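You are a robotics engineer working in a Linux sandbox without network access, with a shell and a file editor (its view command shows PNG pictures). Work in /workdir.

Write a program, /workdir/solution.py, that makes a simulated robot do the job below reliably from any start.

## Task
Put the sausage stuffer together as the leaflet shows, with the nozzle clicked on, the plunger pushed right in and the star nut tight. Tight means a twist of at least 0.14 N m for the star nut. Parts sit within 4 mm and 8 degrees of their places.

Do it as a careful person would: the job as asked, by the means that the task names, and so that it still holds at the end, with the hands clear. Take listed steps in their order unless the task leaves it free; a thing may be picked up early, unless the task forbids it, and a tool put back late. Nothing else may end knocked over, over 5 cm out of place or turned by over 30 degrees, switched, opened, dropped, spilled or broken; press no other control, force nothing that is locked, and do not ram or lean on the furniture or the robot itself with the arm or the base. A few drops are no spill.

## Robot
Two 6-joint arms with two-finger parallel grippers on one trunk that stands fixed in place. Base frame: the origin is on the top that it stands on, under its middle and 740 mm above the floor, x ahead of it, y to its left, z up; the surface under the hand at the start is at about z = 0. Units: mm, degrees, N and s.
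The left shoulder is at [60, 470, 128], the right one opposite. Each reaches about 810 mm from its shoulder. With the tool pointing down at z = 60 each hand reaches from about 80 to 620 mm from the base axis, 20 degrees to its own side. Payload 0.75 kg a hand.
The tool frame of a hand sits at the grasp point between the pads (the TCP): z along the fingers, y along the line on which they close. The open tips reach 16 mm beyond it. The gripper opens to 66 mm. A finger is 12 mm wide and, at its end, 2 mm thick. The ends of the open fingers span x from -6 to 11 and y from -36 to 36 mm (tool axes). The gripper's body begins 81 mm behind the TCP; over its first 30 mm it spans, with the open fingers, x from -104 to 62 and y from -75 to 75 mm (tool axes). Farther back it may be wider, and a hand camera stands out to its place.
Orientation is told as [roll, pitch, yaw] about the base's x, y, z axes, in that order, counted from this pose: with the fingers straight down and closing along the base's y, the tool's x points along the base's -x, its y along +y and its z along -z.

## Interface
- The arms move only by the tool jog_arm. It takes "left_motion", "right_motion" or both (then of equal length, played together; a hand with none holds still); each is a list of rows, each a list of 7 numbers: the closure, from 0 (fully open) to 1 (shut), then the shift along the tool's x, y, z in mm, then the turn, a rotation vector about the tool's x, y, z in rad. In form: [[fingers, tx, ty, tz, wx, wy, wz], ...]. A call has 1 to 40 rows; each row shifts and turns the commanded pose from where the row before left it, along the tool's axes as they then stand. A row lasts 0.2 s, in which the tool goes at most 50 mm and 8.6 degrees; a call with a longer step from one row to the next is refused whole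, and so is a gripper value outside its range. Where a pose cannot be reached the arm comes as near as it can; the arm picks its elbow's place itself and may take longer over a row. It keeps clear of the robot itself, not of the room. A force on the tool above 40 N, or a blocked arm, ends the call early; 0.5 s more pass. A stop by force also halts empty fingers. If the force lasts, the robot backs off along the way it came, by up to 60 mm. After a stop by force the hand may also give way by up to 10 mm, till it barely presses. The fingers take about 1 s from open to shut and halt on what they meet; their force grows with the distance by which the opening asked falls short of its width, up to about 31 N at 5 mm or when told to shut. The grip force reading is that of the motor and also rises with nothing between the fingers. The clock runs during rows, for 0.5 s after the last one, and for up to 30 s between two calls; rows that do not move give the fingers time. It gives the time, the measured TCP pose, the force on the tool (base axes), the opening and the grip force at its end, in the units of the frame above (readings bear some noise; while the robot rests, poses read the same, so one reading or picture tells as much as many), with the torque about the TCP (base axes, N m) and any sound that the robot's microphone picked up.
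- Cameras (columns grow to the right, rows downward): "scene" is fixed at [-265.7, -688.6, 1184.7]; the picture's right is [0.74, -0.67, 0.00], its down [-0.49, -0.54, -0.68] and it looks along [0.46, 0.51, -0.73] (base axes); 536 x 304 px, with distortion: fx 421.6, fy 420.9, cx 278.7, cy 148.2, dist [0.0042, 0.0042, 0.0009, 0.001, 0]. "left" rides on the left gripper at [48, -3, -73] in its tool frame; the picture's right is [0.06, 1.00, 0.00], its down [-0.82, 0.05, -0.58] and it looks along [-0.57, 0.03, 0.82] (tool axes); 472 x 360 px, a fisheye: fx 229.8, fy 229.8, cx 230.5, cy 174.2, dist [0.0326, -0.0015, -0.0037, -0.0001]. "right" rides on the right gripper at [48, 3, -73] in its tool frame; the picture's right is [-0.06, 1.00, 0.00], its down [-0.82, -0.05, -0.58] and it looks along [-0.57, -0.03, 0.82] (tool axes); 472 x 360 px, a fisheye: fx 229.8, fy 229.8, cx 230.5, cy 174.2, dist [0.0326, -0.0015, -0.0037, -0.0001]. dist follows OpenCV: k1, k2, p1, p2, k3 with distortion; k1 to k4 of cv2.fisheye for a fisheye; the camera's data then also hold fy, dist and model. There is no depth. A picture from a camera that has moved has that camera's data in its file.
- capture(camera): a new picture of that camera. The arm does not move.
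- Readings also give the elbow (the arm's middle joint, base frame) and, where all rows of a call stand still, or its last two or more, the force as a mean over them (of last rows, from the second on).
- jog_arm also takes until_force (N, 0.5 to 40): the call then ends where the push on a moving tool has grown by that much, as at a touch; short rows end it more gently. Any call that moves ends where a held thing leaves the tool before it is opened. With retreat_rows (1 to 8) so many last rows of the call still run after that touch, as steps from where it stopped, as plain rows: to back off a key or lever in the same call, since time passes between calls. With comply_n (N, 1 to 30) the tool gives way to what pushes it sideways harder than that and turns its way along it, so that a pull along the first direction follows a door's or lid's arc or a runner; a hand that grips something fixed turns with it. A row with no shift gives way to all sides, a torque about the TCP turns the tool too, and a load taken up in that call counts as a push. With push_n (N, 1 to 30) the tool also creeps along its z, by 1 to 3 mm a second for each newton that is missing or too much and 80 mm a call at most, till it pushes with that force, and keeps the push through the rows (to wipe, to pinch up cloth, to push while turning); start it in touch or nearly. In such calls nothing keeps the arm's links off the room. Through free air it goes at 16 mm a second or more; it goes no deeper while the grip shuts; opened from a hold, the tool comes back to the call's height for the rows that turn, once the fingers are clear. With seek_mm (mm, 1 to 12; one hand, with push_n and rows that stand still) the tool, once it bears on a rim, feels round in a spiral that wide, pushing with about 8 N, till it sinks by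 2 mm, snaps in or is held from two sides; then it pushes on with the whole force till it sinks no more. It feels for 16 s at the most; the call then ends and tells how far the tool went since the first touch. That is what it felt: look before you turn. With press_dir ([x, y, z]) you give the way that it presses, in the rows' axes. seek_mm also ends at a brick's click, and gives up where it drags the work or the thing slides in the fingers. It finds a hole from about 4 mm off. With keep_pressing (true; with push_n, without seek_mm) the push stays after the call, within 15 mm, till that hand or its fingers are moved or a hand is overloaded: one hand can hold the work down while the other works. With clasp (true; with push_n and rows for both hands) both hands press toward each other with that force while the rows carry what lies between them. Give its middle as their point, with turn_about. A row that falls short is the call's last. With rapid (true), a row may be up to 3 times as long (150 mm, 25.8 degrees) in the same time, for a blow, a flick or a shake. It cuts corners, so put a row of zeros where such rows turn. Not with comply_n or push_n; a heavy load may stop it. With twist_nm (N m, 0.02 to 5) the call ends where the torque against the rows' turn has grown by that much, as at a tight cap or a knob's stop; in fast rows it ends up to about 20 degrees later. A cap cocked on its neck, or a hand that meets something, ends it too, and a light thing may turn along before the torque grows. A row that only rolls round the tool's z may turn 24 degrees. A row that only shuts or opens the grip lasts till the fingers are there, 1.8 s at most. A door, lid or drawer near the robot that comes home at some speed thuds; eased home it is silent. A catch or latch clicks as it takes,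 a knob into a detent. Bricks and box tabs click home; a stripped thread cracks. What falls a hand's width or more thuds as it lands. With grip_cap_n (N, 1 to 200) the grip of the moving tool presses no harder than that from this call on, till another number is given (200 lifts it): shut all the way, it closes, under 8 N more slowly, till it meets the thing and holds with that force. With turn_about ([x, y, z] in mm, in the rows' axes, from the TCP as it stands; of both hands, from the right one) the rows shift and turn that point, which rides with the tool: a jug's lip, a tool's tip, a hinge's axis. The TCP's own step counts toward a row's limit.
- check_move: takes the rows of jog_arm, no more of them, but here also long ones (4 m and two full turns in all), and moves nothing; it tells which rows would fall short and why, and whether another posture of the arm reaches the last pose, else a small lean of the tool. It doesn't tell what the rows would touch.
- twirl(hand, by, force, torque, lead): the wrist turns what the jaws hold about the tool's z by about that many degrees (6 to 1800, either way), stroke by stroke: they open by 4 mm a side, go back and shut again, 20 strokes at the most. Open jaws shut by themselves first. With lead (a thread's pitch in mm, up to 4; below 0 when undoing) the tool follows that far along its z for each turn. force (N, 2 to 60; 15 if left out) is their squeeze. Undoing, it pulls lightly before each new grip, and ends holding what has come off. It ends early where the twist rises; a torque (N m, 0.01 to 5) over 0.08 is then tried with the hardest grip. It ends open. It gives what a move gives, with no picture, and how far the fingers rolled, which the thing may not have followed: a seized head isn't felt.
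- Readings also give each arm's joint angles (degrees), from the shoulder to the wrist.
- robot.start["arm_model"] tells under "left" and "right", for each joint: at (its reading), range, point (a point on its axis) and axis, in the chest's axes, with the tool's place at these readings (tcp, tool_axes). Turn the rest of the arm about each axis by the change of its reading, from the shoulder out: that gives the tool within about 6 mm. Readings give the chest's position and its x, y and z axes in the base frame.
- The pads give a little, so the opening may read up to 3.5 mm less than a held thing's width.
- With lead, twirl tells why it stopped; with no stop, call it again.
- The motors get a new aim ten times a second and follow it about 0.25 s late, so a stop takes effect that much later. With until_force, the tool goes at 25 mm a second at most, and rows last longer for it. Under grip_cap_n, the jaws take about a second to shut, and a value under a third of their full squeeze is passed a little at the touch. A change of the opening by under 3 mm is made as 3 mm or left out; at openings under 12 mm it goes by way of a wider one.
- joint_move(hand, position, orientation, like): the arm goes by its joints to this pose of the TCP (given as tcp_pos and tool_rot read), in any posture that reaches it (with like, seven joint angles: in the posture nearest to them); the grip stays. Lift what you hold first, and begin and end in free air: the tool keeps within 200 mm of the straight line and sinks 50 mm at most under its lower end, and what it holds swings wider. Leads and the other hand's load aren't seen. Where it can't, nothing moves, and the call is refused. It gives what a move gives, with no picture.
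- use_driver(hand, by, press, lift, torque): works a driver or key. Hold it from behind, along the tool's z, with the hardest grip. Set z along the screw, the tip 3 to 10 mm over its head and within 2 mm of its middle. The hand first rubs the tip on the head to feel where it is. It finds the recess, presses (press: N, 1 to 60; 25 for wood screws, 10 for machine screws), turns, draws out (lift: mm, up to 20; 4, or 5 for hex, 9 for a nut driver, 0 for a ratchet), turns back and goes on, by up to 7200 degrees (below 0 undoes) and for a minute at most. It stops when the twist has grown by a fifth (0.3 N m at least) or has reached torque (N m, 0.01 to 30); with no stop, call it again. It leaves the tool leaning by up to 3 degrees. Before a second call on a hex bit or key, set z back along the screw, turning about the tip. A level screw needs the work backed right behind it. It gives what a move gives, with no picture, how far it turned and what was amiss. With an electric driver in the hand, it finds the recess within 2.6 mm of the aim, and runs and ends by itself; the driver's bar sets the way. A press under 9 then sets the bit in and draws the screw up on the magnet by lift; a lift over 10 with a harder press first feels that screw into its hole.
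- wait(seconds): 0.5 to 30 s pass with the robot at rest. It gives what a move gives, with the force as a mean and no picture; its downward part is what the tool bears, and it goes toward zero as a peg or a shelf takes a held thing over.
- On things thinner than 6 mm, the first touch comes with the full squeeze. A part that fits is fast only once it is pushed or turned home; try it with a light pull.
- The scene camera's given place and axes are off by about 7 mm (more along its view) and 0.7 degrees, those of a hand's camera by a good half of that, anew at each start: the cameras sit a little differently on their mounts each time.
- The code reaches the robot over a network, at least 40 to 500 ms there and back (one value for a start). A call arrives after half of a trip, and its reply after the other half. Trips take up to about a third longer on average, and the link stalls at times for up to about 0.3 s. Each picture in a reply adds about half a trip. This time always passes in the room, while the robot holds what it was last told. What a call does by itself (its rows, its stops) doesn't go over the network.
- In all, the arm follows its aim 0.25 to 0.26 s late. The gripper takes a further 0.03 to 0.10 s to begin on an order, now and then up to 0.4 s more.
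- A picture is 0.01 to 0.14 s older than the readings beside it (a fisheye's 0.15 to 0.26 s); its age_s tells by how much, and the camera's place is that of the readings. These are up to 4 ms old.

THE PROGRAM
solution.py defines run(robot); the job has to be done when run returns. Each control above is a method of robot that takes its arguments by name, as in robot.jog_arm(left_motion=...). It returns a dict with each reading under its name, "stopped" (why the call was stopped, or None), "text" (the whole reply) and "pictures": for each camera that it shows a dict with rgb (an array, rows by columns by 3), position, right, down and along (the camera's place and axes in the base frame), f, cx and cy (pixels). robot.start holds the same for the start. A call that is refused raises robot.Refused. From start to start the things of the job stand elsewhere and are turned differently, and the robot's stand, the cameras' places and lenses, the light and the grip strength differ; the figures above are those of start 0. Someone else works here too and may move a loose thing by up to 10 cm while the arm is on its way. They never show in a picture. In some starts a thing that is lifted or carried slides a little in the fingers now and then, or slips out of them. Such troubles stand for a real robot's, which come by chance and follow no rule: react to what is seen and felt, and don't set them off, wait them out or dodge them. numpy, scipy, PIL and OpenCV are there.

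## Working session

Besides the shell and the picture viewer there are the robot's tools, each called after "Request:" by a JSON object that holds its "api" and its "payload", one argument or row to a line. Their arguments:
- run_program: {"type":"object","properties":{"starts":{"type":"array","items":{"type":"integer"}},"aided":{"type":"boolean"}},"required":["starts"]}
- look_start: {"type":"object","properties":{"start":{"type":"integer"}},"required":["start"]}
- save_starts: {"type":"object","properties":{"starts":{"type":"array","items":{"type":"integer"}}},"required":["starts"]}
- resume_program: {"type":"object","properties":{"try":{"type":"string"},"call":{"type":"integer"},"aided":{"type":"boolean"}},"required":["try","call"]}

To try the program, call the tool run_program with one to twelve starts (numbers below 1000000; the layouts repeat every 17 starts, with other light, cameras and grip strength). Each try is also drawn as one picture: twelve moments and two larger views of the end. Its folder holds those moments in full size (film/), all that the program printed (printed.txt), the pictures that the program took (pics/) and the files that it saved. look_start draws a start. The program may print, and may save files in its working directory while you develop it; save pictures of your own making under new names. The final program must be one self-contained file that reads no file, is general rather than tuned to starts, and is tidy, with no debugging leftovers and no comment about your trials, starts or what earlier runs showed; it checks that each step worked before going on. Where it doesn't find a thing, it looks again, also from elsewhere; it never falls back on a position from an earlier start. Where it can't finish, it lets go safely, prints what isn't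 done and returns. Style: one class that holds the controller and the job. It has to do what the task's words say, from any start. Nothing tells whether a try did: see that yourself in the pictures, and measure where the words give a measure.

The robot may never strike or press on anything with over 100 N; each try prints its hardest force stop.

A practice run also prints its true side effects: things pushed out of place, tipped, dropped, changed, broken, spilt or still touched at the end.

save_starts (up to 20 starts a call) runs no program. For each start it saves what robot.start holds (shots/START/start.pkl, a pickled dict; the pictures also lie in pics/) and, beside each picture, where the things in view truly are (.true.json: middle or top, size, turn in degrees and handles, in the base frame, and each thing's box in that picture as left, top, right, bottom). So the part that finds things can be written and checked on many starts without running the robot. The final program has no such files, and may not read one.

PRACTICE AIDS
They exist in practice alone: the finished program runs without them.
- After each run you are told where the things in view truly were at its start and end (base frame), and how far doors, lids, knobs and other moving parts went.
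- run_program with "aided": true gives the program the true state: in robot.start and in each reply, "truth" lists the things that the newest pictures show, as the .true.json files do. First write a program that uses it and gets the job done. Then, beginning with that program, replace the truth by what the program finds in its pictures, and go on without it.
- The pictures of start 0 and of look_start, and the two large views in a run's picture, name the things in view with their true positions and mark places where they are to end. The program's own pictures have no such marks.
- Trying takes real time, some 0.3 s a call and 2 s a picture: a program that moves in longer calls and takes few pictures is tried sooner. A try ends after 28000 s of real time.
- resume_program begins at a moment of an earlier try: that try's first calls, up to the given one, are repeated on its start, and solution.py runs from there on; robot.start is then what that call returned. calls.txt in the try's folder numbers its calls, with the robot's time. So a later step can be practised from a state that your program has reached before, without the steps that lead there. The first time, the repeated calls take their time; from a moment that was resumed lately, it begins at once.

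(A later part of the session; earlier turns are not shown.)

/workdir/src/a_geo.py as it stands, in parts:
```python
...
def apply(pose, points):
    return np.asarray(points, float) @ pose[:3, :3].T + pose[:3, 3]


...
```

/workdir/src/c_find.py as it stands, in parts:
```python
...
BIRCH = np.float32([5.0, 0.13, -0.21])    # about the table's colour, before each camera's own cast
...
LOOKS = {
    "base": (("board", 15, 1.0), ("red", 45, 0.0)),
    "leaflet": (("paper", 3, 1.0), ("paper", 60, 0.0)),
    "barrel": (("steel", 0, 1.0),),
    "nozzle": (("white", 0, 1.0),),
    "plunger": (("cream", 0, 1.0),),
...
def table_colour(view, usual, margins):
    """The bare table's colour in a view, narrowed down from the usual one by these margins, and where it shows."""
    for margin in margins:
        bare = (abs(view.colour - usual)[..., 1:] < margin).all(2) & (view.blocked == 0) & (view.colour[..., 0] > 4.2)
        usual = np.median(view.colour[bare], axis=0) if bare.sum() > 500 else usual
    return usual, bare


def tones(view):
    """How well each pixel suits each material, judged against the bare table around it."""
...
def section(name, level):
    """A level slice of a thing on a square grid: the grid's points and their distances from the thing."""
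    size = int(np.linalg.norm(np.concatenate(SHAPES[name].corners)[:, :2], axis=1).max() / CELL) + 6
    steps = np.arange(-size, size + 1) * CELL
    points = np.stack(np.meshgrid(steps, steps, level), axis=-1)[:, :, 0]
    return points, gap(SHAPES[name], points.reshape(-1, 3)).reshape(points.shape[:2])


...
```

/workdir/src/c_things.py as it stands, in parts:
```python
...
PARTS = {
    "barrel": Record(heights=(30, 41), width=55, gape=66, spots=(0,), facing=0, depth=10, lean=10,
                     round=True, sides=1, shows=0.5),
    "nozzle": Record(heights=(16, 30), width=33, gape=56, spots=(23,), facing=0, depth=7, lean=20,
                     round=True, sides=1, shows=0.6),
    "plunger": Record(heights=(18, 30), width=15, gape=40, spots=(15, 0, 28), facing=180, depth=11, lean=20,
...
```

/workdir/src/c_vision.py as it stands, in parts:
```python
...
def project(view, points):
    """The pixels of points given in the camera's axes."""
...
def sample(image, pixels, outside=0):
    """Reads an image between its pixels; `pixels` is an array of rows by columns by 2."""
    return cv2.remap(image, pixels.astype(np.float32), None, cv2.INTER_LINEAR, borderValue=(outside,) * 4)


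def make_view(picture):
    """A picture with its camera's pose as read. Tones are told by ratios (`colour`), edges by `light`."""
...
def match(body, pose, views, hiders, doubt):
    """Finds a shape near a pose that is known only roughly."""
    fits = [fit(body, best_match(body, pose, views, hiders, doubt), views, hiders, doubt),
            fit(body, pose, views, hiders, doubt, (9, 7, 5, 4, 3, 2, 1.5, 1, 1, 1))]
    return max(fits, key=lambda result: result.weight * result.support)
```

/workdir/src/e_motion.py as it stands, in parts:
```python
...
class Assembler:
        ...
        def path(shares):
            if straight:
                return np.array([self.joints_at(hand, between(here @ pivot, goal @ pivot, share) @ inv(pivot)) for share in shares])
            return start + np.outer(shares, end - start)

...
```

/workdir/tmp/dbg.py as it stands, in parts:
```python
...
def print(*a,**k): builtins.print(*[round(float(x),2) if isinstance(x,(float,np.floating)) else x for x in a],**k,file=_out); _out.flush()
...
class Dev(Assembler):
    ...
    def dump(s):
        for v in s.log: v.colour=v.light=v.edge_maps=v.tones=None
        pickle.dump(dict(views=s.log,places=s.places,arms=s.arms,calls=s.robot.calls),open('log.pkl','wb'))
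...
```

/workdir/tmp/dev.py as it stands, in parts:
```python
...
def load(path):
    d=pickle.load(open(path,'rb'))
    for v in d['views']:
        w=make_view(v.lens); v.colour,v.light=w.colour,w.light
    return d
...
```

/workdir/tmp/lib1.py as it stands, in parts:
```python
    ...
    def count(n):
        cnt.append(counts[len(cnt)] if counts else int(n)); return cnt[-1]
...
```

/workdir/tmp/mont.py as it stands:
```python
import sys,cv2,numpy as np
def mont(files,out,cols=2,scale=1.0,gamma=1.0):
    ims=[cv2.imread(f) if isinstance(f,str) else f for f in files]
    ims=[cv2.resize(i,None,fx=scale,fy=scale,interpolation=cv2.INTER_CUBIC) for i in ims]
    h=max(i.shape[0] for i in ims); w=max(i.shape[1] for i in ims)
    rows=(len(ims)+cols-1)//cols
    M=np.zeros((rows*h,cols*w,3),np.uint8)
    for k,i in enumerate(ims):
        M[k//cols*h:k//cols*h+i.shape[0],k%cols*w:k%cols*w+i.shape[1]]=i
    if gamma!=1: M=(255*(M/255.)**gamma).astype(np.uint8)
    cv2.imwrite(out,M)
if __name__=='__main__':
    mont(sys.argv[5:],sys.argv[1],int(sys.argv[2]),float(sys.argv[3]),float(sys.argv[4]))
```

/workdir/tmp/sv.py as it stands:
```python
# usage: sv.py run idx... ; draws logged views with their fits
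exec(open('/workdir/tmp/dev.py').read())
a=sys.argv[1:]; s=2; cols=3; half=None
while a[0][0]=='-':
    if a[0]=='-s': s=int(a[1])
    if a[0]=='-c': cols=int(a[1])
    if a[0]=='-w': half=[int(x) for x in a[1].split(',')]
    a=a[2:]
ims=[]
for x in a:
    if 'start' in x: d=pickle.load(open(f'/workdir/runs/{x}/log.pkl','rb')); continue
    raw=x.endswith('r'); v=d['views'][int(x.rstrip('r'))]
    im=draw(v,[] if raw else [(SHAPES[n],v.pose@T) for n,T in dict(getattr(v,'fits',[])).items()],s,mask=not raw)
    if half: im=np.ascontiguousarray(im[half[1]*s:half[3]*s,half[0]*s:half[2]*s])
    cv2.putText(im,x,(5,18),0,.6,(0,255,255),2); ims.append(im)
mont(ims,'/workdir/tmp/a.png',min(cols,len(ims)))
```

```bash
cd /workdir; for s in 51 52 58 49; do echo == $s; grep -n "gauge\|INJECT\|stands\|Setback" runs/062_start$s/dbg.txt | grep -v "stops so far" | grep -i "plunger\|INJECT\|stands\|Setback" | cut -c1-170 | head -24; done
```

```text
== 51
182:Setback INJECT plunger 2 16.0 3.8
183:Setback INJECT plunger 200 15.2 32.6
184:  gauge#43 s0.72 w77 l0.00 [ 304.8 -133.4  178.5] ypr -85.2 9.9 1.3 plunger 15.2 [-0.  -0.9 -2.2  0.7 -9.2 -1.2]
189:  gauge#44 s0.79 w84 l0.00 [422.1 -73.4 132.2] ypr -90.0 -0.1 -0.4 plunger 15.2 [-0.1 -0.2  0.3 -0.2  0.  -0.1]
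197:  gauge#45,46 s0.66 w139 l0.00 [420.2 -72.7 112.4] ypr -89.6 0.5 -0.5 plunger 15.2 [-0.6  0.2 -0.2  0.1 -0.2 -0.1]
198:  gauge9#45,46 s0.66 w139 l0.00 [420.2 -72.7 112.4] ypr -89.6 0.5 -0.5 plunger 1 [-0.6  0.3 -0.2  0.1 -0.2 -0.1]
210:  gauge#47,48 s0.77 w117 l0.00 [420.6 -72.8  70.2] ypr -89.6 1.7 -0.5 plunger 15.2 [ 0.5 -0.5  0.   0.2 -0.   0. ]
216:  gauge#49,50 s0.75 w118 l0.00 [419.6 -74.   71.2] ypr -89.6 0.4 -0.0 plunger 15.2 [ 0.1  0.1 -0.1 -0.2  1.4  0.1]
229:  gauge#51,52 s0.92 w71 l0.00 [417.9 -37.4  67.9] ypr -89.9 -0.8 -0.5 plunger 15.2 [ 1.7  0.   0.8 -1.3  1.1 -0.4]
276:Setback INJECT lever 2 24.0 3.3
277:Setback INJECT lever 200 23.2 30.7
280:Setback while putting the lever on: the lever has swung in the fingers
295:564s [383] stands -68.96 11.52 [-0.1, -0.6, -0.5]
== 52
183:Setback INJECT plunger 2 15.8 4.0
184:Setback INJECT plunger 200 15.0 32.9
185:  gauge#43 s0.31 w36 l0.00 [218.1 -62.  182.9] ypr -109.2 -0.5 0.5 plunger 15.0 [-2.9  2.1  1.4 -0.5  1.1 -0.1]
186:  gauge9#43 s0.54 w45 l0.00 [213.2 -81.2 161. ] ypr -108.8 71.1 -0.2 plunger 15 [ 16.6   3.4 -20.7  -1.2 -70.5   0.5]
187:Setback while putting the plunger in: the plunger has swung in the fingers
188:  gauge#44 s0.49 w40 l0.00 [213.6 -81.2 162.5] ypr -109.0 70.9 -0.2 plunger 15.0 [-0.1  0.3 -0.4 -0.   0.  -0.1]
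189:  gauge9#44 s0.46 w61 l0.00 [223.  -68.3 151.2] ypr -105.1 39.0 1.6 plunger 15 [-15.7   4.8  10.3   5.7  31.9   1.8]
190:  gauge#45 s0.52 w45 l0.00 [213.7 -80.8 162.8] ypr -107.1 70.0 -0.8 plunger 15.0 [ 0.1 -0.   0.2  0.   0.7  0.6]
191:  gauge9#45 s0.37 w79 l0.00 [232.1 -63.8 184.8] ypr -105.1 -35.6 -4.6 plunger 15 [ 13.6  11.6  28.4  -2.2 105.9  10. ]
201:353s [235] stands 69.73 -1.02 [-0.6, -1.8, 0.5]
237:  gauge#52 s0.81 w94 l0.00 [217.  -64.1  88. ] ypr -109.3 0.2 1.8 plunger 15.0 [-0.1 -0.1 -0.6  1.7  0.6  0.3]
242:  gauge#53 s0.84 w98 l0.00 [430.6 -69.5 135.7] ypr -89.3 0.1 -0.1 plunger 15.0 [ 0.1 -0.4  0.9 -0.  -0.3 -0.1]
250:  gauge#54,55 s0.70 w149 l0.00 [428.7 -66.5 111.2] ypr -88.8 0.1 -0.3 plunger 15.0 [-2.3 -0.3 -1.1 -0.3 -0.7 -0. ]
251:  gauge9#54,55 s0.69 w149 l0.00 [428.5 -66.3 111.2] ypr -88.8 0.1 -1.5 plunger 1 [-2.5 -0.5 -1.2 -1.5 -0.6 -0. ]
265:  gauge#56,57 s0.76 w122 l0.00 [428.4 -66.   70.6] ypr -89.2 1.9 -1.3 plunger 15.0 [-0.9 -0.2  0.2 -0.9  0.2 -0.3]
271:  gauge#58,59 s0.73 w130 l0.00 [427.7 -70.4  70.5] ypr -89.2 -0.8 -0.4 plunger 15.0 [ 1.5  0.1  0.6 -0.2  2.2 -0.1]
284:  gauge#60,61 s0.86 w80 l0.00 [425.8 -32.2  67.5] ypr -89.7 -0.7 0.5 plunger 15.0 [ 0.   0.3  0.2 -0.   1.1 -0.3]
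331:Setback INJECT lever 2 24.0 3.6
332:Setback INJECT lever 200 23.5 30.7
461:Setback while checking lever and plunger again: the lever does not sit in its place
477:Setback while checking lever and plunger again: the lever does not sit in its place
493:Setback while checking lever and plunger again: the lever does not sit in its place
509:Setback while checking lever and plunger again: the lever does not sit in its place
525:Setback while checking lever and plunger again: the lever does not sit in its place
== 58
117:Setback while seating the barrel: the barrel's collar rests on the cradle
202:Setback INJECT plunger 2 15.9 2.1
203:Setback INJECT plunger 200 15.2 28.2
204:  gauge#47 s0.43 w42 l0.00 [200.1 -20.6 173.3] ypr -62.3 -2.8 -1.6 plunger 15.2 [-1.9  0.8 -6.4 -1.   3.4  2.9]
205:  gauge9#47 s0.46 w73 l0.00 [195.3 -11.9 169.3] ypr -64.5 -34.2 1.0 plunger 15 [-11.9   0.2 -10.3   1.5  34.9   0.5]
206:Setback while putting the plunger in: the plunger does not show in the fingers
207:  gauge#48 s0.39 w32 l0.00 [200.3 -21.8 180.3] ypr -64.9 0.2 -0.4 plunger 15.2 [-0.5 -0.1 -1.1  0.1  0.4  0.3]
208:  gauge9#48 s0.45 w72 l0.00 [196.  -12.7 169.8] ypr -64.9 -35.4 0.9 plunger 15 [-10.6  -0.1 -11.5   1.4  36.    0. ]
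209:  gauge#49 s0.49 w72 l0.00 [196.9 -16.5 163.3] ypr -64.2 -31.7 -0.7 plunger 15.2 [ 7.3 -1.  -3.1 -2.3 -3.8  0.6]
210:  gauge9#49 s0.40 w93 l0.00 [201.5 -24.2 181.3] ypr -64.1 -52.8 4.2 plunger 15 [ 4.1  0.4 16.6  5.2 17.3 -0.7]
217:352s [269] stands -32.21 -1.15 [-1.5, -2.4, 2.5]
250:  gauge#56 s0.81 w87 l0.00 [200.1 -20.8  91.4] ypr -67.8 -8.8 -1.3 plunger 15.2 [-1.6 -0.2 -0.6 -0.2  0.4 -0.5]
255:  gauge#57 s0.84 w93 l0.00 [423.8  28.  130.3] ypr -89.8 0.3 -0.4 plunger 15.2 [-1.3 -0.4  0.   0.1 -0.1  0.1]
263:  gauge#58,59 s0.66 w153 l0.00 [420.2  32.5 115.6] ypr -89.7 0.3 -0.2 plunger 15.2 [-3.1 -0.6 -1.1 -0.1 -0.4  0.2]
264:  gauge9#58,59 s0.64 w152 l0.00 [420.   33.  115.6] ypr -89.7 0.3 -1.2 plunger 1 [-3.5 -0.8 -1.1 -1.1 -0.4  0.2]
276:  gauge#60,61 s0.72 w126 l0.00 [420.2  30.   70.8] ypr -90.1 1.9 -0.4 plunger 15.2 [-0.5 -0.2  0.7 -0.1 -0.   0. ]
282:  gauge#62,63 s0.67 w119 l0.00 [421.6  29.   70.1] ypr -89.1 1.6 -0.8 plunger 15.2 [-0.5 -0.   0.2 -0.3 -0.1  0.1]
283:  gauge9#62,63 s0.68 w119 l0.00 [421.5  29.1  70.1] ypr -89.1 1.6 -1.6 plunger 1 [-0.6 -0.1  0.2 -1.  -0.1  0.1]
296:  gauge#64,65 s0.85 w76 l0.00 [420.9  64.4  67.4] ypr -89.5 -1.2 -0.2 plunger 15.2 [ 1.6  0.3  0.5 -0.7  1.2  0.5]
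343:Setback INJECT lever 2 24.2 2.8
344:Setback INJECT lever 200 23.7 26.2
347:Setback while putting the lever on: the lever has swung in the fingers
363:629s [496] stands -68.31 -4.9 [-1.0, 0.1, 3.4]
== 49
187:Setback INJECT plunger 2 15.8 4.0
188:Setback INJECT plunger 200 15.0 33.0
189:  gauge#45 s0.53 w81 l0.00 [ 110.7 -187.4  170.2] ypr -67.5 -10.2 0.7 plunger 15.0 [ -7.1  -2.6 -12.8   0.9  10.2  -0.4]
190:  gauge9#45 s0.53 w99 l0.00 [ 109.3 -185.   169.7] ypr -67.7 -9.3 -4.8 plunger 15 [ -9.9  -3.  -13.2  -4.7   9.3  -0.2]
195:  gauge#46 s0.41 w62 l0.00 [ 315.1 -188.   149.1] ypr -91.7 -2.4 1.8 plunger 15.1 [ 0.1 -4.3  2.7  0.5  0.9 -1.6]
196:  gauge9#46 s0.49 w103 l0.00 [ 313.  -172.7  163.7] ypr -85.0 -51.0 4.8 plunger 15 [-15.5  -6.   16.9   3.5  49.7   0.8]
197:Setback while putting the plunger in: the plunger has swung in the fingers
198:  gauge#47 s0.55 w119 l0.00 [ 315.4 -165.7  160.5] ypr -85.9 -44.6 3.7 plunger 15.1 [ 0.2 -0.5 -5.6 -1.4 -5.1  0. ]
199:  gauge9#47 s0.52 w71 l0.00 [ 315.5 -172.2  165.2] ypr -85.4 -49.4 3.6 plunger 1 [ 0.8 -0.1  2.4 -1.4 -0.3 -0.2]
200:  gauge#48 s0.57 w88 l0.00 [ 315.2 -163.2  156. ] ypr -86.9 -40.8 2.7 plunger 15.1 [ 1.4 -0.5 -4.9 -0.9 -3.7 -0.5]
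201:  gauge9#48 s0.48 w110 l0.00 [ 312.4 -155.7  174.4] ypr -91.8 -31.0 2.5 plunger 1 [-17.1  -2.    3.1   1.4 -13.8  -3.7]
205:328s [222] stands -51.05 12.14 [-1.1, -11.5, 19.0]
240:Setback while putting the plunger in: stopped in row 1 (right hand): the force on the tool passed its limit at 44 N (the readings are from after the stop); the comman
328:  gauge#66 s0.87 w92 l0.00 [ 132.  -182.2   93.5] ypr -81.7 6.4 3.4 plunger 15.0 [-0.6 -0.4  0.6  0.2  0.8 -0.2]
336:  gauge#67 s0.84 w91 l0.00 [ 276.8 -275.7   88.7] ypr 149.4 -0.2 0.0 plunger 15.0 [-2.   2.5  0.1  0.  -0.5  0. ]
400:  gauge#76 s0.74 w66 l0.00 [ 273.1 -272.7   79. ] ypr 152.8 -4.9 6.5 plunger 15.0 [0.9 1.3 1.2 0.3 0.8 0.3]
406:  gauge#77 s0.78 w69 l0.00 [ 291.3 -463.3   87.5] ypr 135.0 1.3 -0.5 plunger 15.0 [-0.4 -0.2 -0.2 -0.6 -0.3  0. ]
515:  gauge#90 s0.75 w117 l0.00 [ 269.6 -487.6   78.4] ypr 137.7 -4.4 3.9 plunger 15.0 [-0.5  2.  -0.6 -1.1  0.2 -0.1]
524:  gauge#91 s0.91 w140 l0.00 [ 315.4 -178.8  131.8] ypr -90.8 1.2 1.5 plunger 15.0 [ 0.9 -2.4  0.1  1.5 -0.2  0. ]
540:  gauge#92,93 s0.77 w190 l0.00 [ 316.7 -177.3  115.4] ypr -90.4 0.2 0.6 plunger 15.0 [ 0.5 -0.3 -0.6  0.3  0.1  0.1]
567:  gauge#94,95 s0.87 w166 l0.00 [ 317.1 -176.3   70. ] ypr -90.6 1.4 0.5 plunger 15.0 [-0.4  0.2  0.6  0.1  0.1  0.1]
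576:  gauge#96,97 s0.86 w169 l0.00 [ 316.9 -176.6   69.7] ypr -90.7 1.2 0.2 plunger 15.0 [ 0.  -0.  -0.1 -0.3  0.2 -0.1]
608:  gauge#98,99 s0.88 w118 l0.00 [ 318.1 -140.8   67.6] ypr -90.5 -1.0 0.0 plunger 15.0 [ 0.8 -0.3 -0.9  0.2  0.8  0.1]
702:Setback while putting the lever on: the fingers land on something by the lever
```

```bash
cd /workdir; cat tmp/dbg.py; cat tmp/x3.py
```

```text
import pickle, time as _time, base64, zlib, traceback
np.set_printoptions(suppress=True,linewidth=200,precision=1)
def dd(T): return untwist(T)*[1,1,1,57.3,57.3,57.3]
import builtins
_out=open('dbg.txt','w')
def print(*a,**k): builtins.print(*[round(float(x),2) if isinstance(x,(float,np.floating)) else x for x in a],**k,file=_out); _out.flush()
class Proxy:
    def __init__(s,r): s._r=r; s.n=0; s.start=r.start; s.Refused=r.Refused; s.calls=[]
    def __getattr__(s,k):
        f=getattr(s._r,k)
        def g(**a):
            r=f(**a); s.n+=1
            s.calls.append((s.n,k,a,{q:x for q,x in r.items() if q not in('pictures','truth')}))
            extra=[l for l in r['text'].split('\n') if not l.startswith(('time_s','left_','right_','chest','left joints','right joints'))]
            if (extra and k!='capture') or r['stopped']: print('   [%d] TEXT'%s.n,r['stopped'],extra)
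            return r
        return g
class Dev(Assembler):
    log=[]
    def __init__(s,robot):
        super().__init__(Proxy(robot))
        if 'STATE' in globals():
            st=pickle.loads(zlib.decompress(base64.b64decode(STATE))); s.robot.n=st.pop('n'); vars(s).update(st)
            s.reading=s.robot._r.start
            if 'left_tcp_pos' not in s.reading: s.reading=st['reading']
    def mark(s,tag):
        st={k:v for k,v in vars(s).items() if k not in('robot',)}; st['n']=s.robot.n
        st['reading']={k:x for k,x in s.reading.items() if k not in('pictures','truth')}
        pickle.dump(st,open('state_%s.pkl'%tag,'wb')); print('MARK',tag,'call',s.robot.n,'t=%.0f'%s.reading['time_s'])
    def note(s,tag,view=None,found=None,*more):
        vs=view if isinstance(view,list) and view and isinstance(view[0],Record) else [view] if isinstance(view,Record) and hasattr(view,'lens') else []
        if vs:
            name='base' if tag=='base' else more[0]; view=vs[0]
            for v in vs: v.fits=getattr(v,'fits',[])+[(name,inv(v.pose)@found.pose)]
            if tag=='base': print('  base#%d %s sup %.2f w %d'%(view.n,view.hand,found.support,found.weight),dd(inv(s.places['base'])@found.pose))
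            else: print('  %s#%s s%.2f w%d l%.2f'%(tag,','.join(str(v.n) for v in vs),found.support,found.weight,getattr(found,'likeness',0)),found.pose[:3,3],'ypr %.1f %.1f %.1f'%(heading(found.pose[:,0]),np.degrees(np.arcsin(found.pose[2,0])),np.degrees(np.arcsin(found.pose[2,1]))),*more)
        else: print('%.0fs [%d]'%(s.reading['time_s'],s.robot.n),tag,*[x for x in (view,found,*more) if x is not None])
    def snap(s,hand):
        v=super().snap(hand); v.n=len(s.log); v.reading={k:x for k,x in s.reading.items() if k!='pictures'}; v.places=dict(s.places)
        v.arms=pickle.loads(pickle.dumps(s.arms)); s.log.append(v)
        for o in s.log[:-(17 if "leaflet" not in s.places else 7)]:
            if o.light is not None: o.colour=o.light=o.edge_maps=o.tones=None
        return v
    def dump(s):
        for v in s.log: v.colour=v.light=v.edge_maps=v.tones=None
        pickle.dump(dict(views=s.log,places=s.places,arms=s.arms,calls=s.robot.calls),open('log.pkl','wb'))
def run(robot):
    a=Dev(robot); t=_time.process_time()
    try: script(a)
    except Exception: print(traceback.format_exc()); builtins.print(traceback.format_exc()[-300:])
    finally: a.dump(); print('cpu',_time.process_time()-t,'rss MB',__import__('resource').getrusage(0).ru_maxrss/1024)
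def script(a): a.run()
```

```bash
cd /workdir; python3 tmp/sv.py -c 3 -s 1 062_start52 43r 45r 062_start58 47r 49r 062_start49 45r 46r 47r 48r 062_start51 43r; python3 -c "
import cv2; im=cv2.imread('tmp/a.png'); print(im.shape)"
```

```text
(1080, 1416, 3)
```

View /workdir/tmp/a.png

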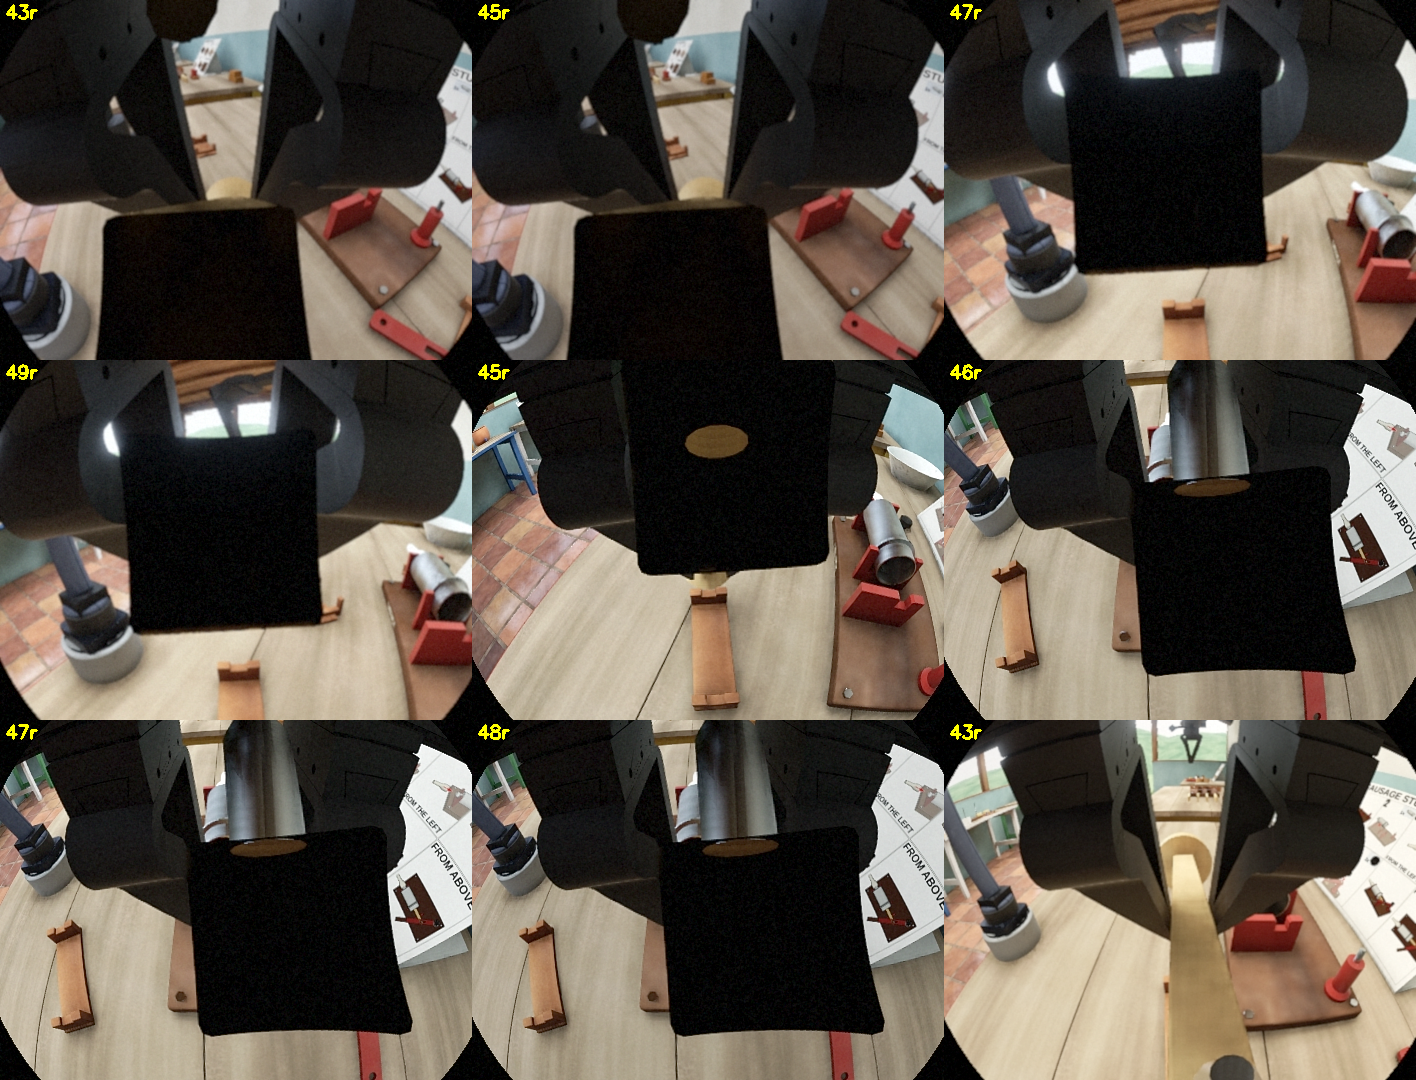

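```bash
cd /workdir; python3 - <<'E'
import re,glob,collections,numpy as np
d=collections.defaultdict(list)
for f in sorted(glob.glob('runs/0[3-6]*/dbg.txt')):
    if f[5:8]<'036': continue
    L=open(f).read().split('\n')
    for i,l in enumerate(L):
        m=re.match(r'  gauge#([\d,]+) s([\d.]+) w(\d+) .* ypr \S+ \S+ \S+ (\w+) ',l)
        if m:
            s=float(m[2]); n=re.match(r'  gauge9#([\d,]+) s([\d.]+)',L[i+1])
            if n and float(n[2])>s+0.06: s=float(n[2])
            d[m[4],m[1].count(',')+1].append((s,f[5:-8],m[1]))
for k,v in sorted(d.items()):
    s=np.array([x[0] for x in v]); print(k,len(s),np.percentile(s,[0,1,5,25,50,90]).round(2), [x for x in sorted(v) if not x[1].startswith(('061','062'))][:5])
E
cat src/e_motion.py
```

```text
('barrel', 1) 224 [0.64 0.65 0.7  0.73 0.76 0.79] [(0.64, '039_start48', '29'), (0.65, '039_start48', '30'), (0.65, '054_start71', '24'), (0.66, '039_start43', '24'), (0.66, '039_start48', '24')]
('lever', 1) 188 [0.67 0.76 0.81 0.86 0.9  0.95] [(0.67, '046_start60', '78'), (0.71, '046_start60', '77'), (0.77, '049_start43', '26'), (0.77, '054_start69', '81'), (0.78, '047_start55', '26')]
('lever', 2) 352 [0.79 0.81 0.83 0.86 0.87 0.91] [(0.79, '039_start44', '160,161'), (0.79, '039_start44', '162,163'), (0.8, '039_start48', '154,155'), (0.81, '039_start48', '156,157'), (0.81, '052_start62', '176,177')]
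('nozzle', 1) 132 [0.34 0.38 0.66 0.86 0.88 0.93] [(0.34, '039_start45', '91'), (0.35, '039_start45', '90'), (0.46, '039_start45', '92'), (0.47, '039_start45', '93'), (0.51, '039_start45', '89')]
('nut', 1) 216 [0.62 0.64 0.67 0.76 0.78 0.82] [(0.62, '048_start58', '104'), (0.64, '039_start45', '56'), (0.64, '039_start45', '70'), (0.64, '060_start87', '145'), (0.65, '039_start44', '186')]
('nut', 2) 202 [0.54 0.58 0.61 0.67 0.71 0.76] [(0.54, '039_start44', '190,191'), (0.57, '048_start58', '108,109'), (0.58, '048_start58', '110,111'), (0.6, '039_start45', '228,229'), (0.6, '039_start45', '230,231')]
('plunger', 1) 334 [0.39 0.49 0.62 0.81 0.84 0.92] [(0.48, '043_start46', '88'), (0.53, '044_start46', '92'), (0.55, '043_start46', '126'), (0.57, '043_start46', '59'), (0.6, '043_start46', '58')]
('plunger', 2) 141 [0.56 0.61 0.63 0.72 0.77 0.9 ] [(0.56, '039_start45', '126,127'), (0.61, '039_start45', '130,131'), (0.61, '039_start45', '132,133'), (0.61, '054_start69', '62,63'), (0.61, '060_start87', '47,48')]


# ---------------------------------------------------------------- the controller and the job

class Setback(Exception):
    """Something went wrong that another attempt may mend."""


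class Assembler:
    """Drives both arms, keeps track of the things on the table and does the job."""

    def __init__(self, robot):
        self.robot = robot
        self.reading = robot.start
        self.arms = {hand: Record(closure=0.0, lag=np.zeros(6), offsets=np.zeros(6), seats=[], mount=np.eye(4), bias=np.eye(4),
                                  table=None, load=None, grip=None, first_grip=None, source=None, touching=False, way_out=None)
                     for hand in SIDE}
        self.sightings = []
        self.doubt = UNCALIBRATED
        self.places = {}
        self.clicked = False
        self.wary = False    # after a setback, things get a closer look
        self.chance = np.random.default_rng(0)    # varies the viewpoints, so that a second search sees something new
        self.wood = np.zeros(TABLE.shape[:2], np.float32)

    # ------------------------------------------------------------ moving

    def joints(self, hand):
        rotation = Rotation.from_euler("xyz", self.reading[hand + "_tool_rot"], degrees=True).as_matrix()
        return joints_for(hand, frame(rotation, self.reading[hand + "_tcp_pos"]) @ turn(Y, 180))

    def tool(self, hand):
        """Where the tool truly is, as far as the calibration knows."""
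        arm = self.arms[hand]
        return arm.bias @ chain(hand, self.joints(hand) + arm.offsets)[0]

    def joints_at(self, hand, pose):
        """What the joints read when the tool truly is at this pose."""
        arm = self.arms[hand]
        return joints_for(hand, inv(arm.bias) @ pose) - arm.offsets

    def strain(self, hand, pose):
        """How ill a tool pose suits the arm: near a joint's limit or full stretch it moves less well."""
        joints = joints_for(hand, pose) - self.arms[hand].offsets
        room = min((joints - JOINT_RANGE[0]).min(), (JOINT_RANGE[1] - joints).min())
        return np.inf if room < 3 else (max(0, 12 - room) / 8) ** 2 + (max(0, 70 - joints[2]) / 22) ** 2

    def drive(self, hand, aims):
        """Aims the joints at each of these angles in turn, one row each."""
        arm, start = self.arms[hand], self.joints(hand)
        poses = [chain(hand, aim)[0] for aim in (start + arm.lag, *aims)]
        rows = [[arm.closure, *map(float, untwist(inv(first) @ second))] for first, second in zip(poses, poses[1:])]
        for first in range(0, len(rows), 40):
            self.reading = self.robot.jog_arm(**{hand + "_motion": rows[first:first + 40]})
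            self.clicked = "heard: snap" in self.reading["text"] or self.clicked and "heard: pop" not in self.reading["text"]
            if self.reading["stopped"]:
                break
        stopped = self.reading["stopped"]
        if "out of reach" in self.reading["text"] and abs(aims[-1] - self.joints(hand)).max() > 4:
            stopped = f"the {hand} arm falls short"
        arm.lag = np.zeros(6) if stopped else aims[-1] - self.joints(hand)
        if stopped:
            raise Setback(stopped)
        if not arm.touching:    # in free air, any lag beyond the play is sag, which stays made up for
            arm.lag = np.clip(arm.lag, -JOINT_PLAY, JOINT_PLAY)

    def glide(self, hand, goal, straight=True, speed=30.0, point=(0, 0, 0)):
        """One eased move at up to `speed` mm a row, with the friction taken up; a point of the tool goes straight."""
        arm, here, pivot = self.arms[hand], self.tool(hand), shift(*point)
        start, end = self.joints(hand), self.joints_at(hand, goal)

        def path(shares):
            if straight:
                return np.array([self.joints_at(hand, between(here @ pivot, goal @ pivot, share) @ inv(pivot)) for share in shares])
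            return start + np.outer(shares, end - start)

        poses = [chain(hand, joints)[0] for joints in path(np.linspace(0, 1, 7))]
        steps = np.array([untwist(inv(first) @ second) for first, second in zip(poses, poses[1:])])
        rows = 9.5 * max(np.linalg.norm(steps[:, :3], axis=1).max() / speed,
                         np.linalg.norm(steps[:, 3:], axis=1).max() / np.radians(min(7.0, speed / 3)))
        aims = path(0.5 - 0.5 * np.cos(np.linspace(0, np.pi, int(rows) + 2)))
        lag, lags = arm.lag, []
        for step in np.diff(aims, axis=0):
            wanted = np.where(abs(step) > 0.03, np.sign(step) * JOINT_PLAY, np.clip(lag, -JOINT_PLAY, JOINT_PLAY))
            lag = lag + np.clip(wanted - lag, -1.5, 1.5)
            lags.append(lag)
        self.drive(hand, aims[1:] + lags)

    def settle(self, hand, goal, point=(0, 0, 0), within=(1.0, 1.0), tries=10, spare=0.6):
        """Nudges the joints till a point of the tool is at its goal, within so many mm level and in height.

        The shoulder, which sticks the most, is left alone unless it is off by over `spare` degrees.
        """
        arm = self.arms[hand]
        for _ in range(tries):
            here, joints = self.tool(hand), self.joints(hand)
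            miss = apply(goal, point) - apply(here, point)
            twisted = untwist(goal @ inv(here))[3:]
            if np.hypot(*miss[:2]) < within[0] and abs(miss[2]) < within[1] and np.degrees(np.linalg.norm(twisted)) < 1.2:
                return True
            weights = np.r_[1, 1, within[0] / within[1], 60, 60, 60]
            effect = adjoint(shift(*-apply(here, point))) @ chain(hand, joints)[1] * weights[:, None]
            step = np.degrees(np.linalg.lstsq(effect, np.r_[miss, twisted] * weights, rcond=1e-4)[0])
            if abs(step[1]) < spare:
                step = np.degrees(np.linalg.lstsq(effect * [1, 0, 1, 1, 1, 1], np.r_[miss, twisted] * weights, rcond=1e-4)[0])
            step = np.clip(step, -3, 3)
            lag = np.clip(arm.lag, -JOINT_PLAY, JOINT_PLAY)
            self.drive(hand, [joints + 0.85 * step + np.where(abs(step) > 0.04, 0.4 * lag + 0.6 * np.sign(step) * JOINT_PLAY, lag)])
        return False

    def press(self, hand, pose, point, force):
        """Aims the tool at a pose, and beyond it by as much as makes a point of it push with this force."""
        joints = self.joints_at(hand, pose)
        effect = adjoint(shift(*-apply(pose, point))) @ chain(hand, joints)[1]
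        start, end = self.joints(hand) + self.arms[hand].lag, joints + force @ effect[:3] / STIFFNESS
        self.drive(hand, np.linspace(start, end, int(abs(end - start).max() / 0.7) + 3)[1:])

    def sink(self, hand, point, height, limit=6.0, sideways=(0, 0, 0)):
        """Lowers a point of the tool by the shoulder alone, which keeps it on an almost plumb line.

        Tells whether it got down to the height before it bore on something with about `limit` N.
        """
        arm, here = self.arms[hand], self.tool(hand)
        effect = adjoint(shift(*-apply(here, point))) @ chain(hand, self.joints(hand))[1]
        aim = self.joints(hand) + sideways @ effect[:3] / STIFFNESS
        aim[1] = self.joints(hand)[1] + np.clip(arm.lag[1], 0, JOINT_PLAY[1])
        reach, arm.touching, free_lag = -effect[2, 1], True, JOINT_PLAY[1] + 0.7
        while apply(self.tool(hand), point)[2] > height + 0.3:
            before = self.joints(hand)[1]
            aim[1] += np.degrees(np.clip(apply(self.tool(hand), point)[2] - height, 1.5, 3) / reach)
            self.drive(hand, [aim])
            self.note("  sink", apply(self.tool(hand), point) - apply(here, point), arm.lag[1], self.reading[hand + "_force"])
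            if self.joints(hand)[1] > before + 0.1:
                free_lag = min(free_lag, max(arm.lag[1], JOINT_PLAY[1]))
            if arm.lag[1] > free_lag + limit * reach / STIFFNESS[1]:
                return False
        return True

    def clearance(self, hand, pose, width, but=None, floor=REST_HEIGHT):
        """How far the hand at this pose, opened so wide, and its load stay from the floor, the things and the other hand.

        For a grip on the part `but`, neither that part counts nor the other hand, which will have made way.
        """
        arm, other = self.arms[hand], OTHER[hand]
        own = hand_shapes(pose, width) + ([(SHAPES[arm.load], pose @ arm.grip)] if arm.load else [])
        others = [*self.hiders(but), (TRUNK, np.eye(4))]
        if but is None:
            others += [*self.loads(hand), *self.fingers_of(other), (WRIST, self.tool(other))]
        lowest = min(apply(place, np.concatenate(body.corners))[:, 2].min() for body, place in own)
        return min(lowest - floor, apart(own, others))

    def near(self, hand, pose, mm=8.0):
        step = untwist(inv(self.tool(hand)) @ pose)
        return np.linalg.norm(step[:3]) < mm and np.linalg.norm(step[3:]) < mm / 160

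    def cross(self, hand, goal):
        """Goes to a pose in free air, over the top of whatever is in the way."""
        arm = self.arms[hand]
        arm.bias, arm.touching = np.eye(4), False
        here, width, routes = self.tool(hand), self.reading[hand + "_grip_width"], []
        for height in (0, 140, 180, 220, 260, 300):
            ends = [raised(hand, pose, height) for pose in (here, goal)]
            clear = min(self.clearance(hand, chain(hand, joints + arm.offsets)[0], width)
                        for joints in np.linspace(*[self.joints_at(hand, end) for end in ends], 14))
            routes.append((min(clear, 20) - height / 100, ends))
            if clear >= 20:
                break
        self.note("route", hand, [int(route[0]) for route in routes])
        for stop, straight in zip((*max(routes, key=lambda route: route[0])[1], goal), (True, False, True)):
            if not self.near(hand, stop):
                self.glide(hand, stop, straight, 25.0 if arm.load else 40.0)

    def park(self, hand):
        aside = upright((300, SIDE[hand] * 440, 260))
        if not self.near(hand, aside, 30):
            self.cross(hand, aside)

    def make_way(self, hand):
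        """Parks the other hand, unless it is at work with a part."""
        if not self.arms[OTHER[hand]].load:
            self.park(OTHER[hand])

    def travel(self, hand, goal):
        self.make_way(hand)
        self.cross(hand, goal)
```

```bash
cd /workdir; python3 tmp/sv.py -c 3 -s 1 043_start46 58 88 126 044_start46 92 039_start45 126 127; grep -n "gauge#\(58\|59\|88\|126\) " runs/043_start46/dbg.txt | cut -c1-160
```

```text
168:  gauge#58 s0.60 w51 l0.00 [212.2  60.2  89.3] ypr -74.3 -1.9 -4.6 plunger 14.9 [-0.1 -0.6 -1.   0.9  3.2  1.1]
171:  gauge#59 s0.57 w49 l0.00 [274.2 440.   89.6] ypr 120.5 -1.6 1.0 plunger 14.9 [-0.7  1.5 -0.5  1.2  1.3 -0. ]
260:  gauge#88 s0.48 w46 l0.00 [164.2 408.9  80.2] ypr 51.0 -3.0 24.9 plunger 15.8 [-4.4 -0.1  0.5 -0.5 -0.5  2.6]
372:  gauge#126 s0.55 w56 l0.00 [312.3 408.7  75.1] ypr 135.1 -4.1 -2.5 plunger 14.9 [-0.5  0.   0.7  0.   0.4  0.4]
```

View /workdir/tmp/a.png

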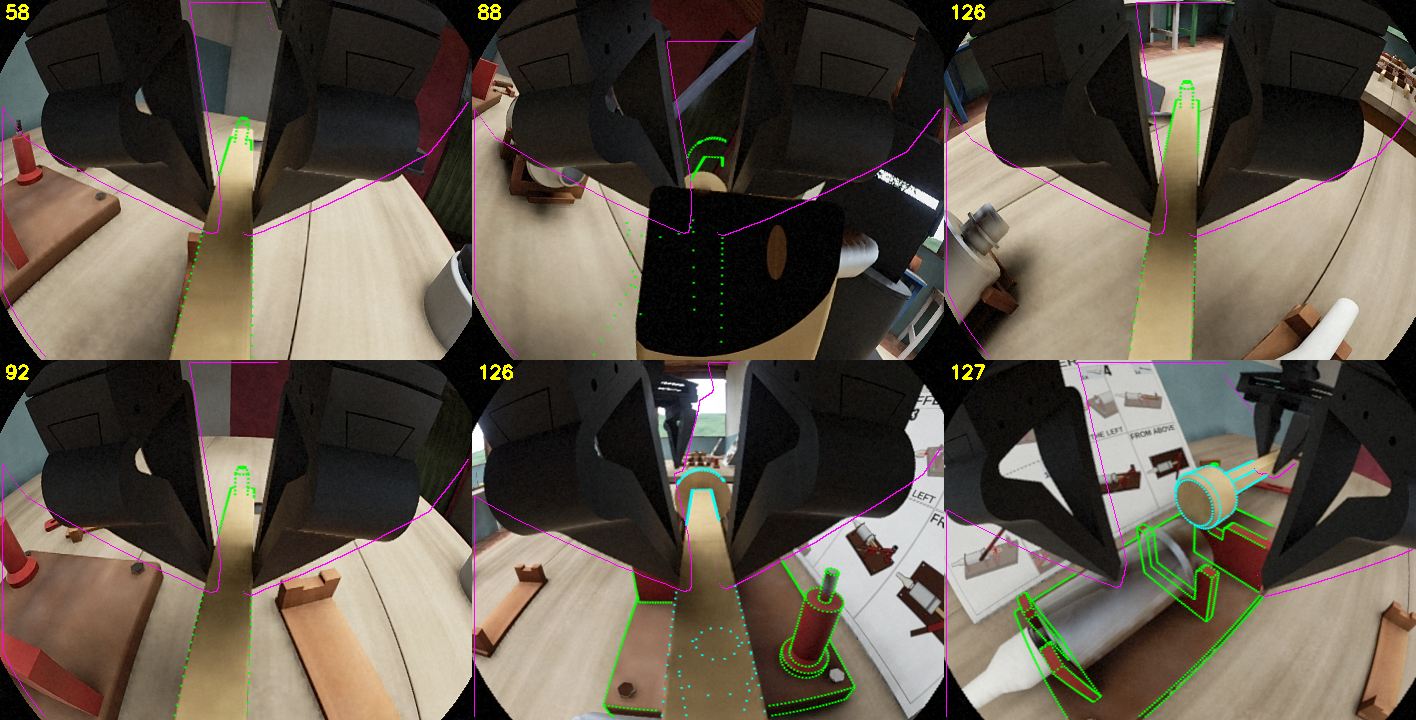

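```bash
cd /workdir; cat > tmp/t1.py <<'E'
exec(open('/workdir/tmp/dev.py').read())
import re
rows=[]
for f in sorted(glob.glob('runs/0[3-6]*/dbg.txt')):
    if f[5:8]<'039' or not os.path.exists(f[:-7]+'log.pkl'): continue
    L=[re.match(r'  gauge#(\d+)([,\d]*) s([\d.]+) w(\d+) .* ypr \S+ \S+ \S+ (plunger|lever|nozzle|barrel|nut) ',l) for l in open(f)]
    L=[m for m in L if m]
    if not L: continue
    d=pickle.load(open(f[:-7]+'log.pkl','rb')); tabs={}
    for m in L:
        v=d['views'][int(m[1])]; w=make_view(v.lens); v.colour,v.light=w.colour,w.light
        if not hasattr(v,'table'):
            if v.hand not in tabs: tabs[v.hand]=table_colour(make_view([o for o in d['views'] if o.hand==v.hand][0].lens),BIRCH,(0.25,0.12,0.08))[0]
            v.table=tabs[v.hand]
        name=m[5]; T=[T for n,T in v.fits if n==name][0]
        tone,level,_=LOOKS[name][0]
        points,distance=section(name,level)
        px=project(v,apply(T,points[distance<-.5]))[None]; free=sample(v.blocked,px,1)==0
        t=tones(v)
        if free.sum()<3: continue
        rows.append((name,float(m[3]),sample(t[tone].astype(np.float32),px)[free].mean(),sample(t['black'].astype(np.float32),px)[free].mean(),f[5:-8],m[1]+m[2]))
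        v.colour=v.light=v.tones=None
pickle.dump(rows,open('tmp/like.pkl','wb'))
for name in PARTS:
    r=[x for x in rows if x[0]==name]
    print(name,len(r),'like',np.percentile([x[2] for x in r],[0,2,5,10,25,50]),'black',np.percentile([x[3] for x in r],[50,75,90,95,98,100]))
for x in sorted([x for x in rows if x[0]=='plunger'],key=lambda x:-x[3])[:22]: print('%.2f %.2f %.2f'%x[1:4],*x[4:])
print()
for x in sorted([x for x in rows if x[0]=='plunger'],key=lambda x:x[2])[:26]: print('%.2f %.2f %.2f'%x[1:4],*x[4:])
E
timeout 570 python3 tmp/t1.py
```

```text
barrel 224 like [0.55 0.67 0.73 0.77 0.85 0.93] black [0.42 0.57 0.76 0.77 0.79 0.83]
nozzle 132 like [0.05 0.2  0.25 0.28 0.51 0.77] black [0.   0.   0.   0.   0.01 0.01]
plunger 475 like [0.   0.   0.02 0.08 0.23 0.38] black [0.1  0.15 0.18 0.22 0.4  0.91]
lever 540 like [0.33 0.56 0.57 0.66 0.84 0.92] black [0.   0.01 0.02 0.03 0.05 0.49]
nut 418 like [0.97 0.98 0.99 0.99 1.   1.  ] black [1. 1. 1. 1. 1. 1.]
0.52 0.01 0.91 062_start52 45
0.49 0.01 0.90 062_start52 44
0.39 0.00 0.87 062_start58 48
0.43 0.00 0.86 062_start58 47
0.49 0.00 0.81 062_start58 49
0.48 0.01 0.70 043_start46 88
0.55 0.00 0.60 062_start49 47
0.57 0.01 0.57 062_start49 48
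0.53 0.00 0.53 062_start49 45
0.41 0.00 0.49 062_start49 46
0.57 0.12 0.30 043_start46 59
0.31 0.02 0.26 062_start52 43
0.74 0.17 0.26 043_start46 216
0.66 0.16 0.25 043_start46 176
0.74 0.17 0.25 043_start46 196
0.77 0.17 0.25 044_start46 93
0.69 0.21 0.25 042_start43 100
0.87 0.41 0.25 039_start46 92,93
0.83 0.33 0.24 042_start43 171
0.86 0.45 0.24 054_start69 61
0.84 0.48 0.23 039_start46 85
0.72 0.50 0.23 039_start46 86,87

0.89 0.00 0.17 039_start46 73
0.87 0.00 0.11 039_start46 84
0.79 0.00 0.04 054_start75 43
0.90 0.00 0.17 039_start46 79
0.88 0.00 0.17 039_start46 78
0.85 0.00 0.03 048_start58 47
0.90 0.00 0.10 041_start44 46
0.77 0.00 0.11 048_start57 67,68
0.39 0.00 0.87 062_start58 48
0.43 0.00 0.86 062_start58 47
0.49 0.00 0.81 062_start58 49
0.53 0.00 0.53 062_start49 45
0.41 0.00 0.49 062_start49 46
0.73 0.00 0.05 054_start73 66,67
0.92 0.00 0.13 040_start44 24
0.55 0.00 0.60 062_start49 47
0.91 0.01 0.13 040_start44 38
0.49 0.01 0.90 062_start52 44
0.52 0.01 0.91 062_start52 45
0.76 0.01 0.11 048_start57 69,70
0.57 0.01 0.57 062_start49 48
0.92 0.01 0.12 043_start44 24
0.48 0.01 0.70 043_start46 88
0.72 0.02 0.03 062_start51 43
0.79 0.02 0.04 062_start51 44
0.31 0.02 0.26 062_start52 43
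```

```bash
cd /workdir; sed -n 205,243p runs/062_start49/dbg.txt | grep -v "stops so far" | cut -c1-190 | grep -v "route\|aim \|sink"; echo; sed -n 425,478p runs/062_start52/dbg.txt | grep "part#\|MARK\|Setback" | cut -c1-190
```

```text
328s [222] stands -51.05 12.14 [-1.1, -11.5, 19.0]
329s [223] leans -51.05 [-1.1 -0.1 -2.1  0.2 -0.4 -0.9] [-0.1, -0.7, 10.6]
330s [224] leans -44.67 [-3.4 -3.2 -3.6  0.8 -1.1 -0.1] [0.0, -6.9, 12.2]
331s [225] leans -38.29 [-2.3 -4.9 -7.1  1.1 -1.2 -0.4] [0.3, -12.2, 21.2]
333s [226] leans -31.91 [ 1.1 -1.6  1.7  0.2 -0.1  0. ] [0.8, -0.9, 2.8]
334s [227] leans -25.53 [ 1.9 -0.5  2.3 -0.3  0.6  0.1] [-1.5, -4.3, 0.9]
335s [228] leans -19.15 [ 1.7  0.1  2.4 -0.3  0.5  0.1] [-0.2, -4.8, 1.6]
336s [229] leans -12.77 [ 1.7 -0.1  2.7 -0.1  0.5  0.1] [-0.8, -4.3, 1.3]
337s [230] leans -6.39 [ 1.3 -0.2  2.6 -0.1  0.5  0.2] [0.2, -3.3, 1.5]
338s [231] leans -0.01 [ 1.   0.3  2.   0.1  0.4 -0.2] [0.7, -0.8, 2.6]
342s [234] bring [-0.3  0.2 -1.   0.1 -0.1  0.2] [-0.3  0.2 -1. ] [-0.5, 0.3, 1.4]
344s [235] bring [-1.5  0.7  0.1 -0.2  0.1  0.1] [-1.5  0.7  0.1] [0.0, -0.4, 4.0]
346s [238] laid [-2.1  0.9  6.8 -0.6  0.3  0. ]
  base#49 right sup 0.81 w 117 [ 0.9  0.4 -2.5  0.4 -0.6  0. ]
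  located#49 s0.71 w117 l0.75 [ 123.1 -186.6   35.8] ypr -67.1 1.5 -16.2 plunger
  base#50 right sup 0.89 w 134 [ 0.4  0.1 -0.6 -0.  -0.1 -0. ]
  base#51 right sup 0.80 w 106 [ 1.5 -2.3 -0.1  0.   0.1  0.3]
   pins [[0.6, 0.0], [0.1, 90.0], [0.22, -90.0]]
  attitude#50,51 s0.60 w0 l0.00 [ 123.4 -185.7   34.1] ypr -67.2 2.5 -22.7 plunger 22.87
365s [251] plan 0.54 [  25.6    0.     6.7 -178.5    0.    23.5] [  25.6    0.     6.7 -178.5    0.    23.5]
  spot#52 s0.76 w163 l0.73 [ 124.  -186.5   34.9] ypr -67.2 3.2 -22.6 plunger
371s [255] replan 0.16 [  13.9    0.     7.1 -175.7    0.    39. ] [  13.9    0.     7.1 -175.7    0.    39. ]
  spot#53 s0.91 w140 l0.70 [ 124.7 -187.2   34.4] ypr -67.4 2.8 -22.3 plunger
Setback while putting the plunger in: stopped in row 1 (right hand): the force on the tool passed its limit at 44 N (the readings are from after the stop); the commanded pose is now the meas

MARK fit_lever call 544 t=780
  part#95,96 s0.83 w93 l0.00 [425.4  62.7  67.4] ypr -89.5 0.1 0.6 plunger [ 0.8 -0.5  0.1  0.4 -0.  -0.1]
  part#95,96 s0.73 w283 l0.00 [408.5 -16.3  76.7] ypr 144.9 -0.2 -10.1 lever [ -1.3  -1.   -1.6 -10.1   0.   -0.2]
MARK check_lever call 553 t=798
MARK <lambda> call 553 t=798
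MARK <lambda> call 553 t=798
  part#97 s0.77 w70 l0.00 [424.6 123.5  67.6] ypr -89.3 0.1 -0.8 barrel [-0.1 -0.5 -0.3 -1.  -0.   0. ]
  part#97 s0.95 w66 l0.00 [423.1 229.2  68.3] ypr -88.6 -1.6 0.1 nozzle [-1.2 -0.8  0.5 -0.1  1.7  0.7]
MARK check_nozzle2 call 557 t=808
  part#98,99 s0.82 w94 l0.00 [425.3  62.8  67.3] ypr -89.5 0.1 0.3 plunger [ 0.7 -0.6  0.   0.1 -0.  -0.2]
  part#98,99 s0.75 w286 l0.00 [408.8 -15.9  76.3] ypr 145.2 0.0 -14.8 lever [ -1.3  -1.5  -2.  -14.8  -0.2   0. ]
  part#100,101 s0.76 w217 l0.00 [408.7 -16.1  76.8] ypr 145.0 -0.7 -17.7 lever [ -1.3  -1.2  -1.4 -17.6   0.5  -0.1]
Setback while checking lever and plunger again: the lever does not sit in its place
  part#102,103 s0.77 w86 l0.00 [426.1  62.7  66.5] ypr -89.8 0.4 1.0 plunger [ 0.9  0.1 -0.8  0.8 -0.4 -0.5]
  part#102,103 s0.71 w211 l0.00 [409.5 -14.8  74.3] ypr 145.7 0.5 -20.8 lever [ -1.2  -2.8  -4.  -20.8  -0.8   0.4]
  part#104,105 s0.80 w219 l0.00 [409.8 -14.   71.9] ypr 146.6 2.9 -22.4 lever [ -0.9  -3.7  -6.4 -22.4  -3.4   0.8]
Setback while checking lever and plunger again: the lever does not sit in its place
```

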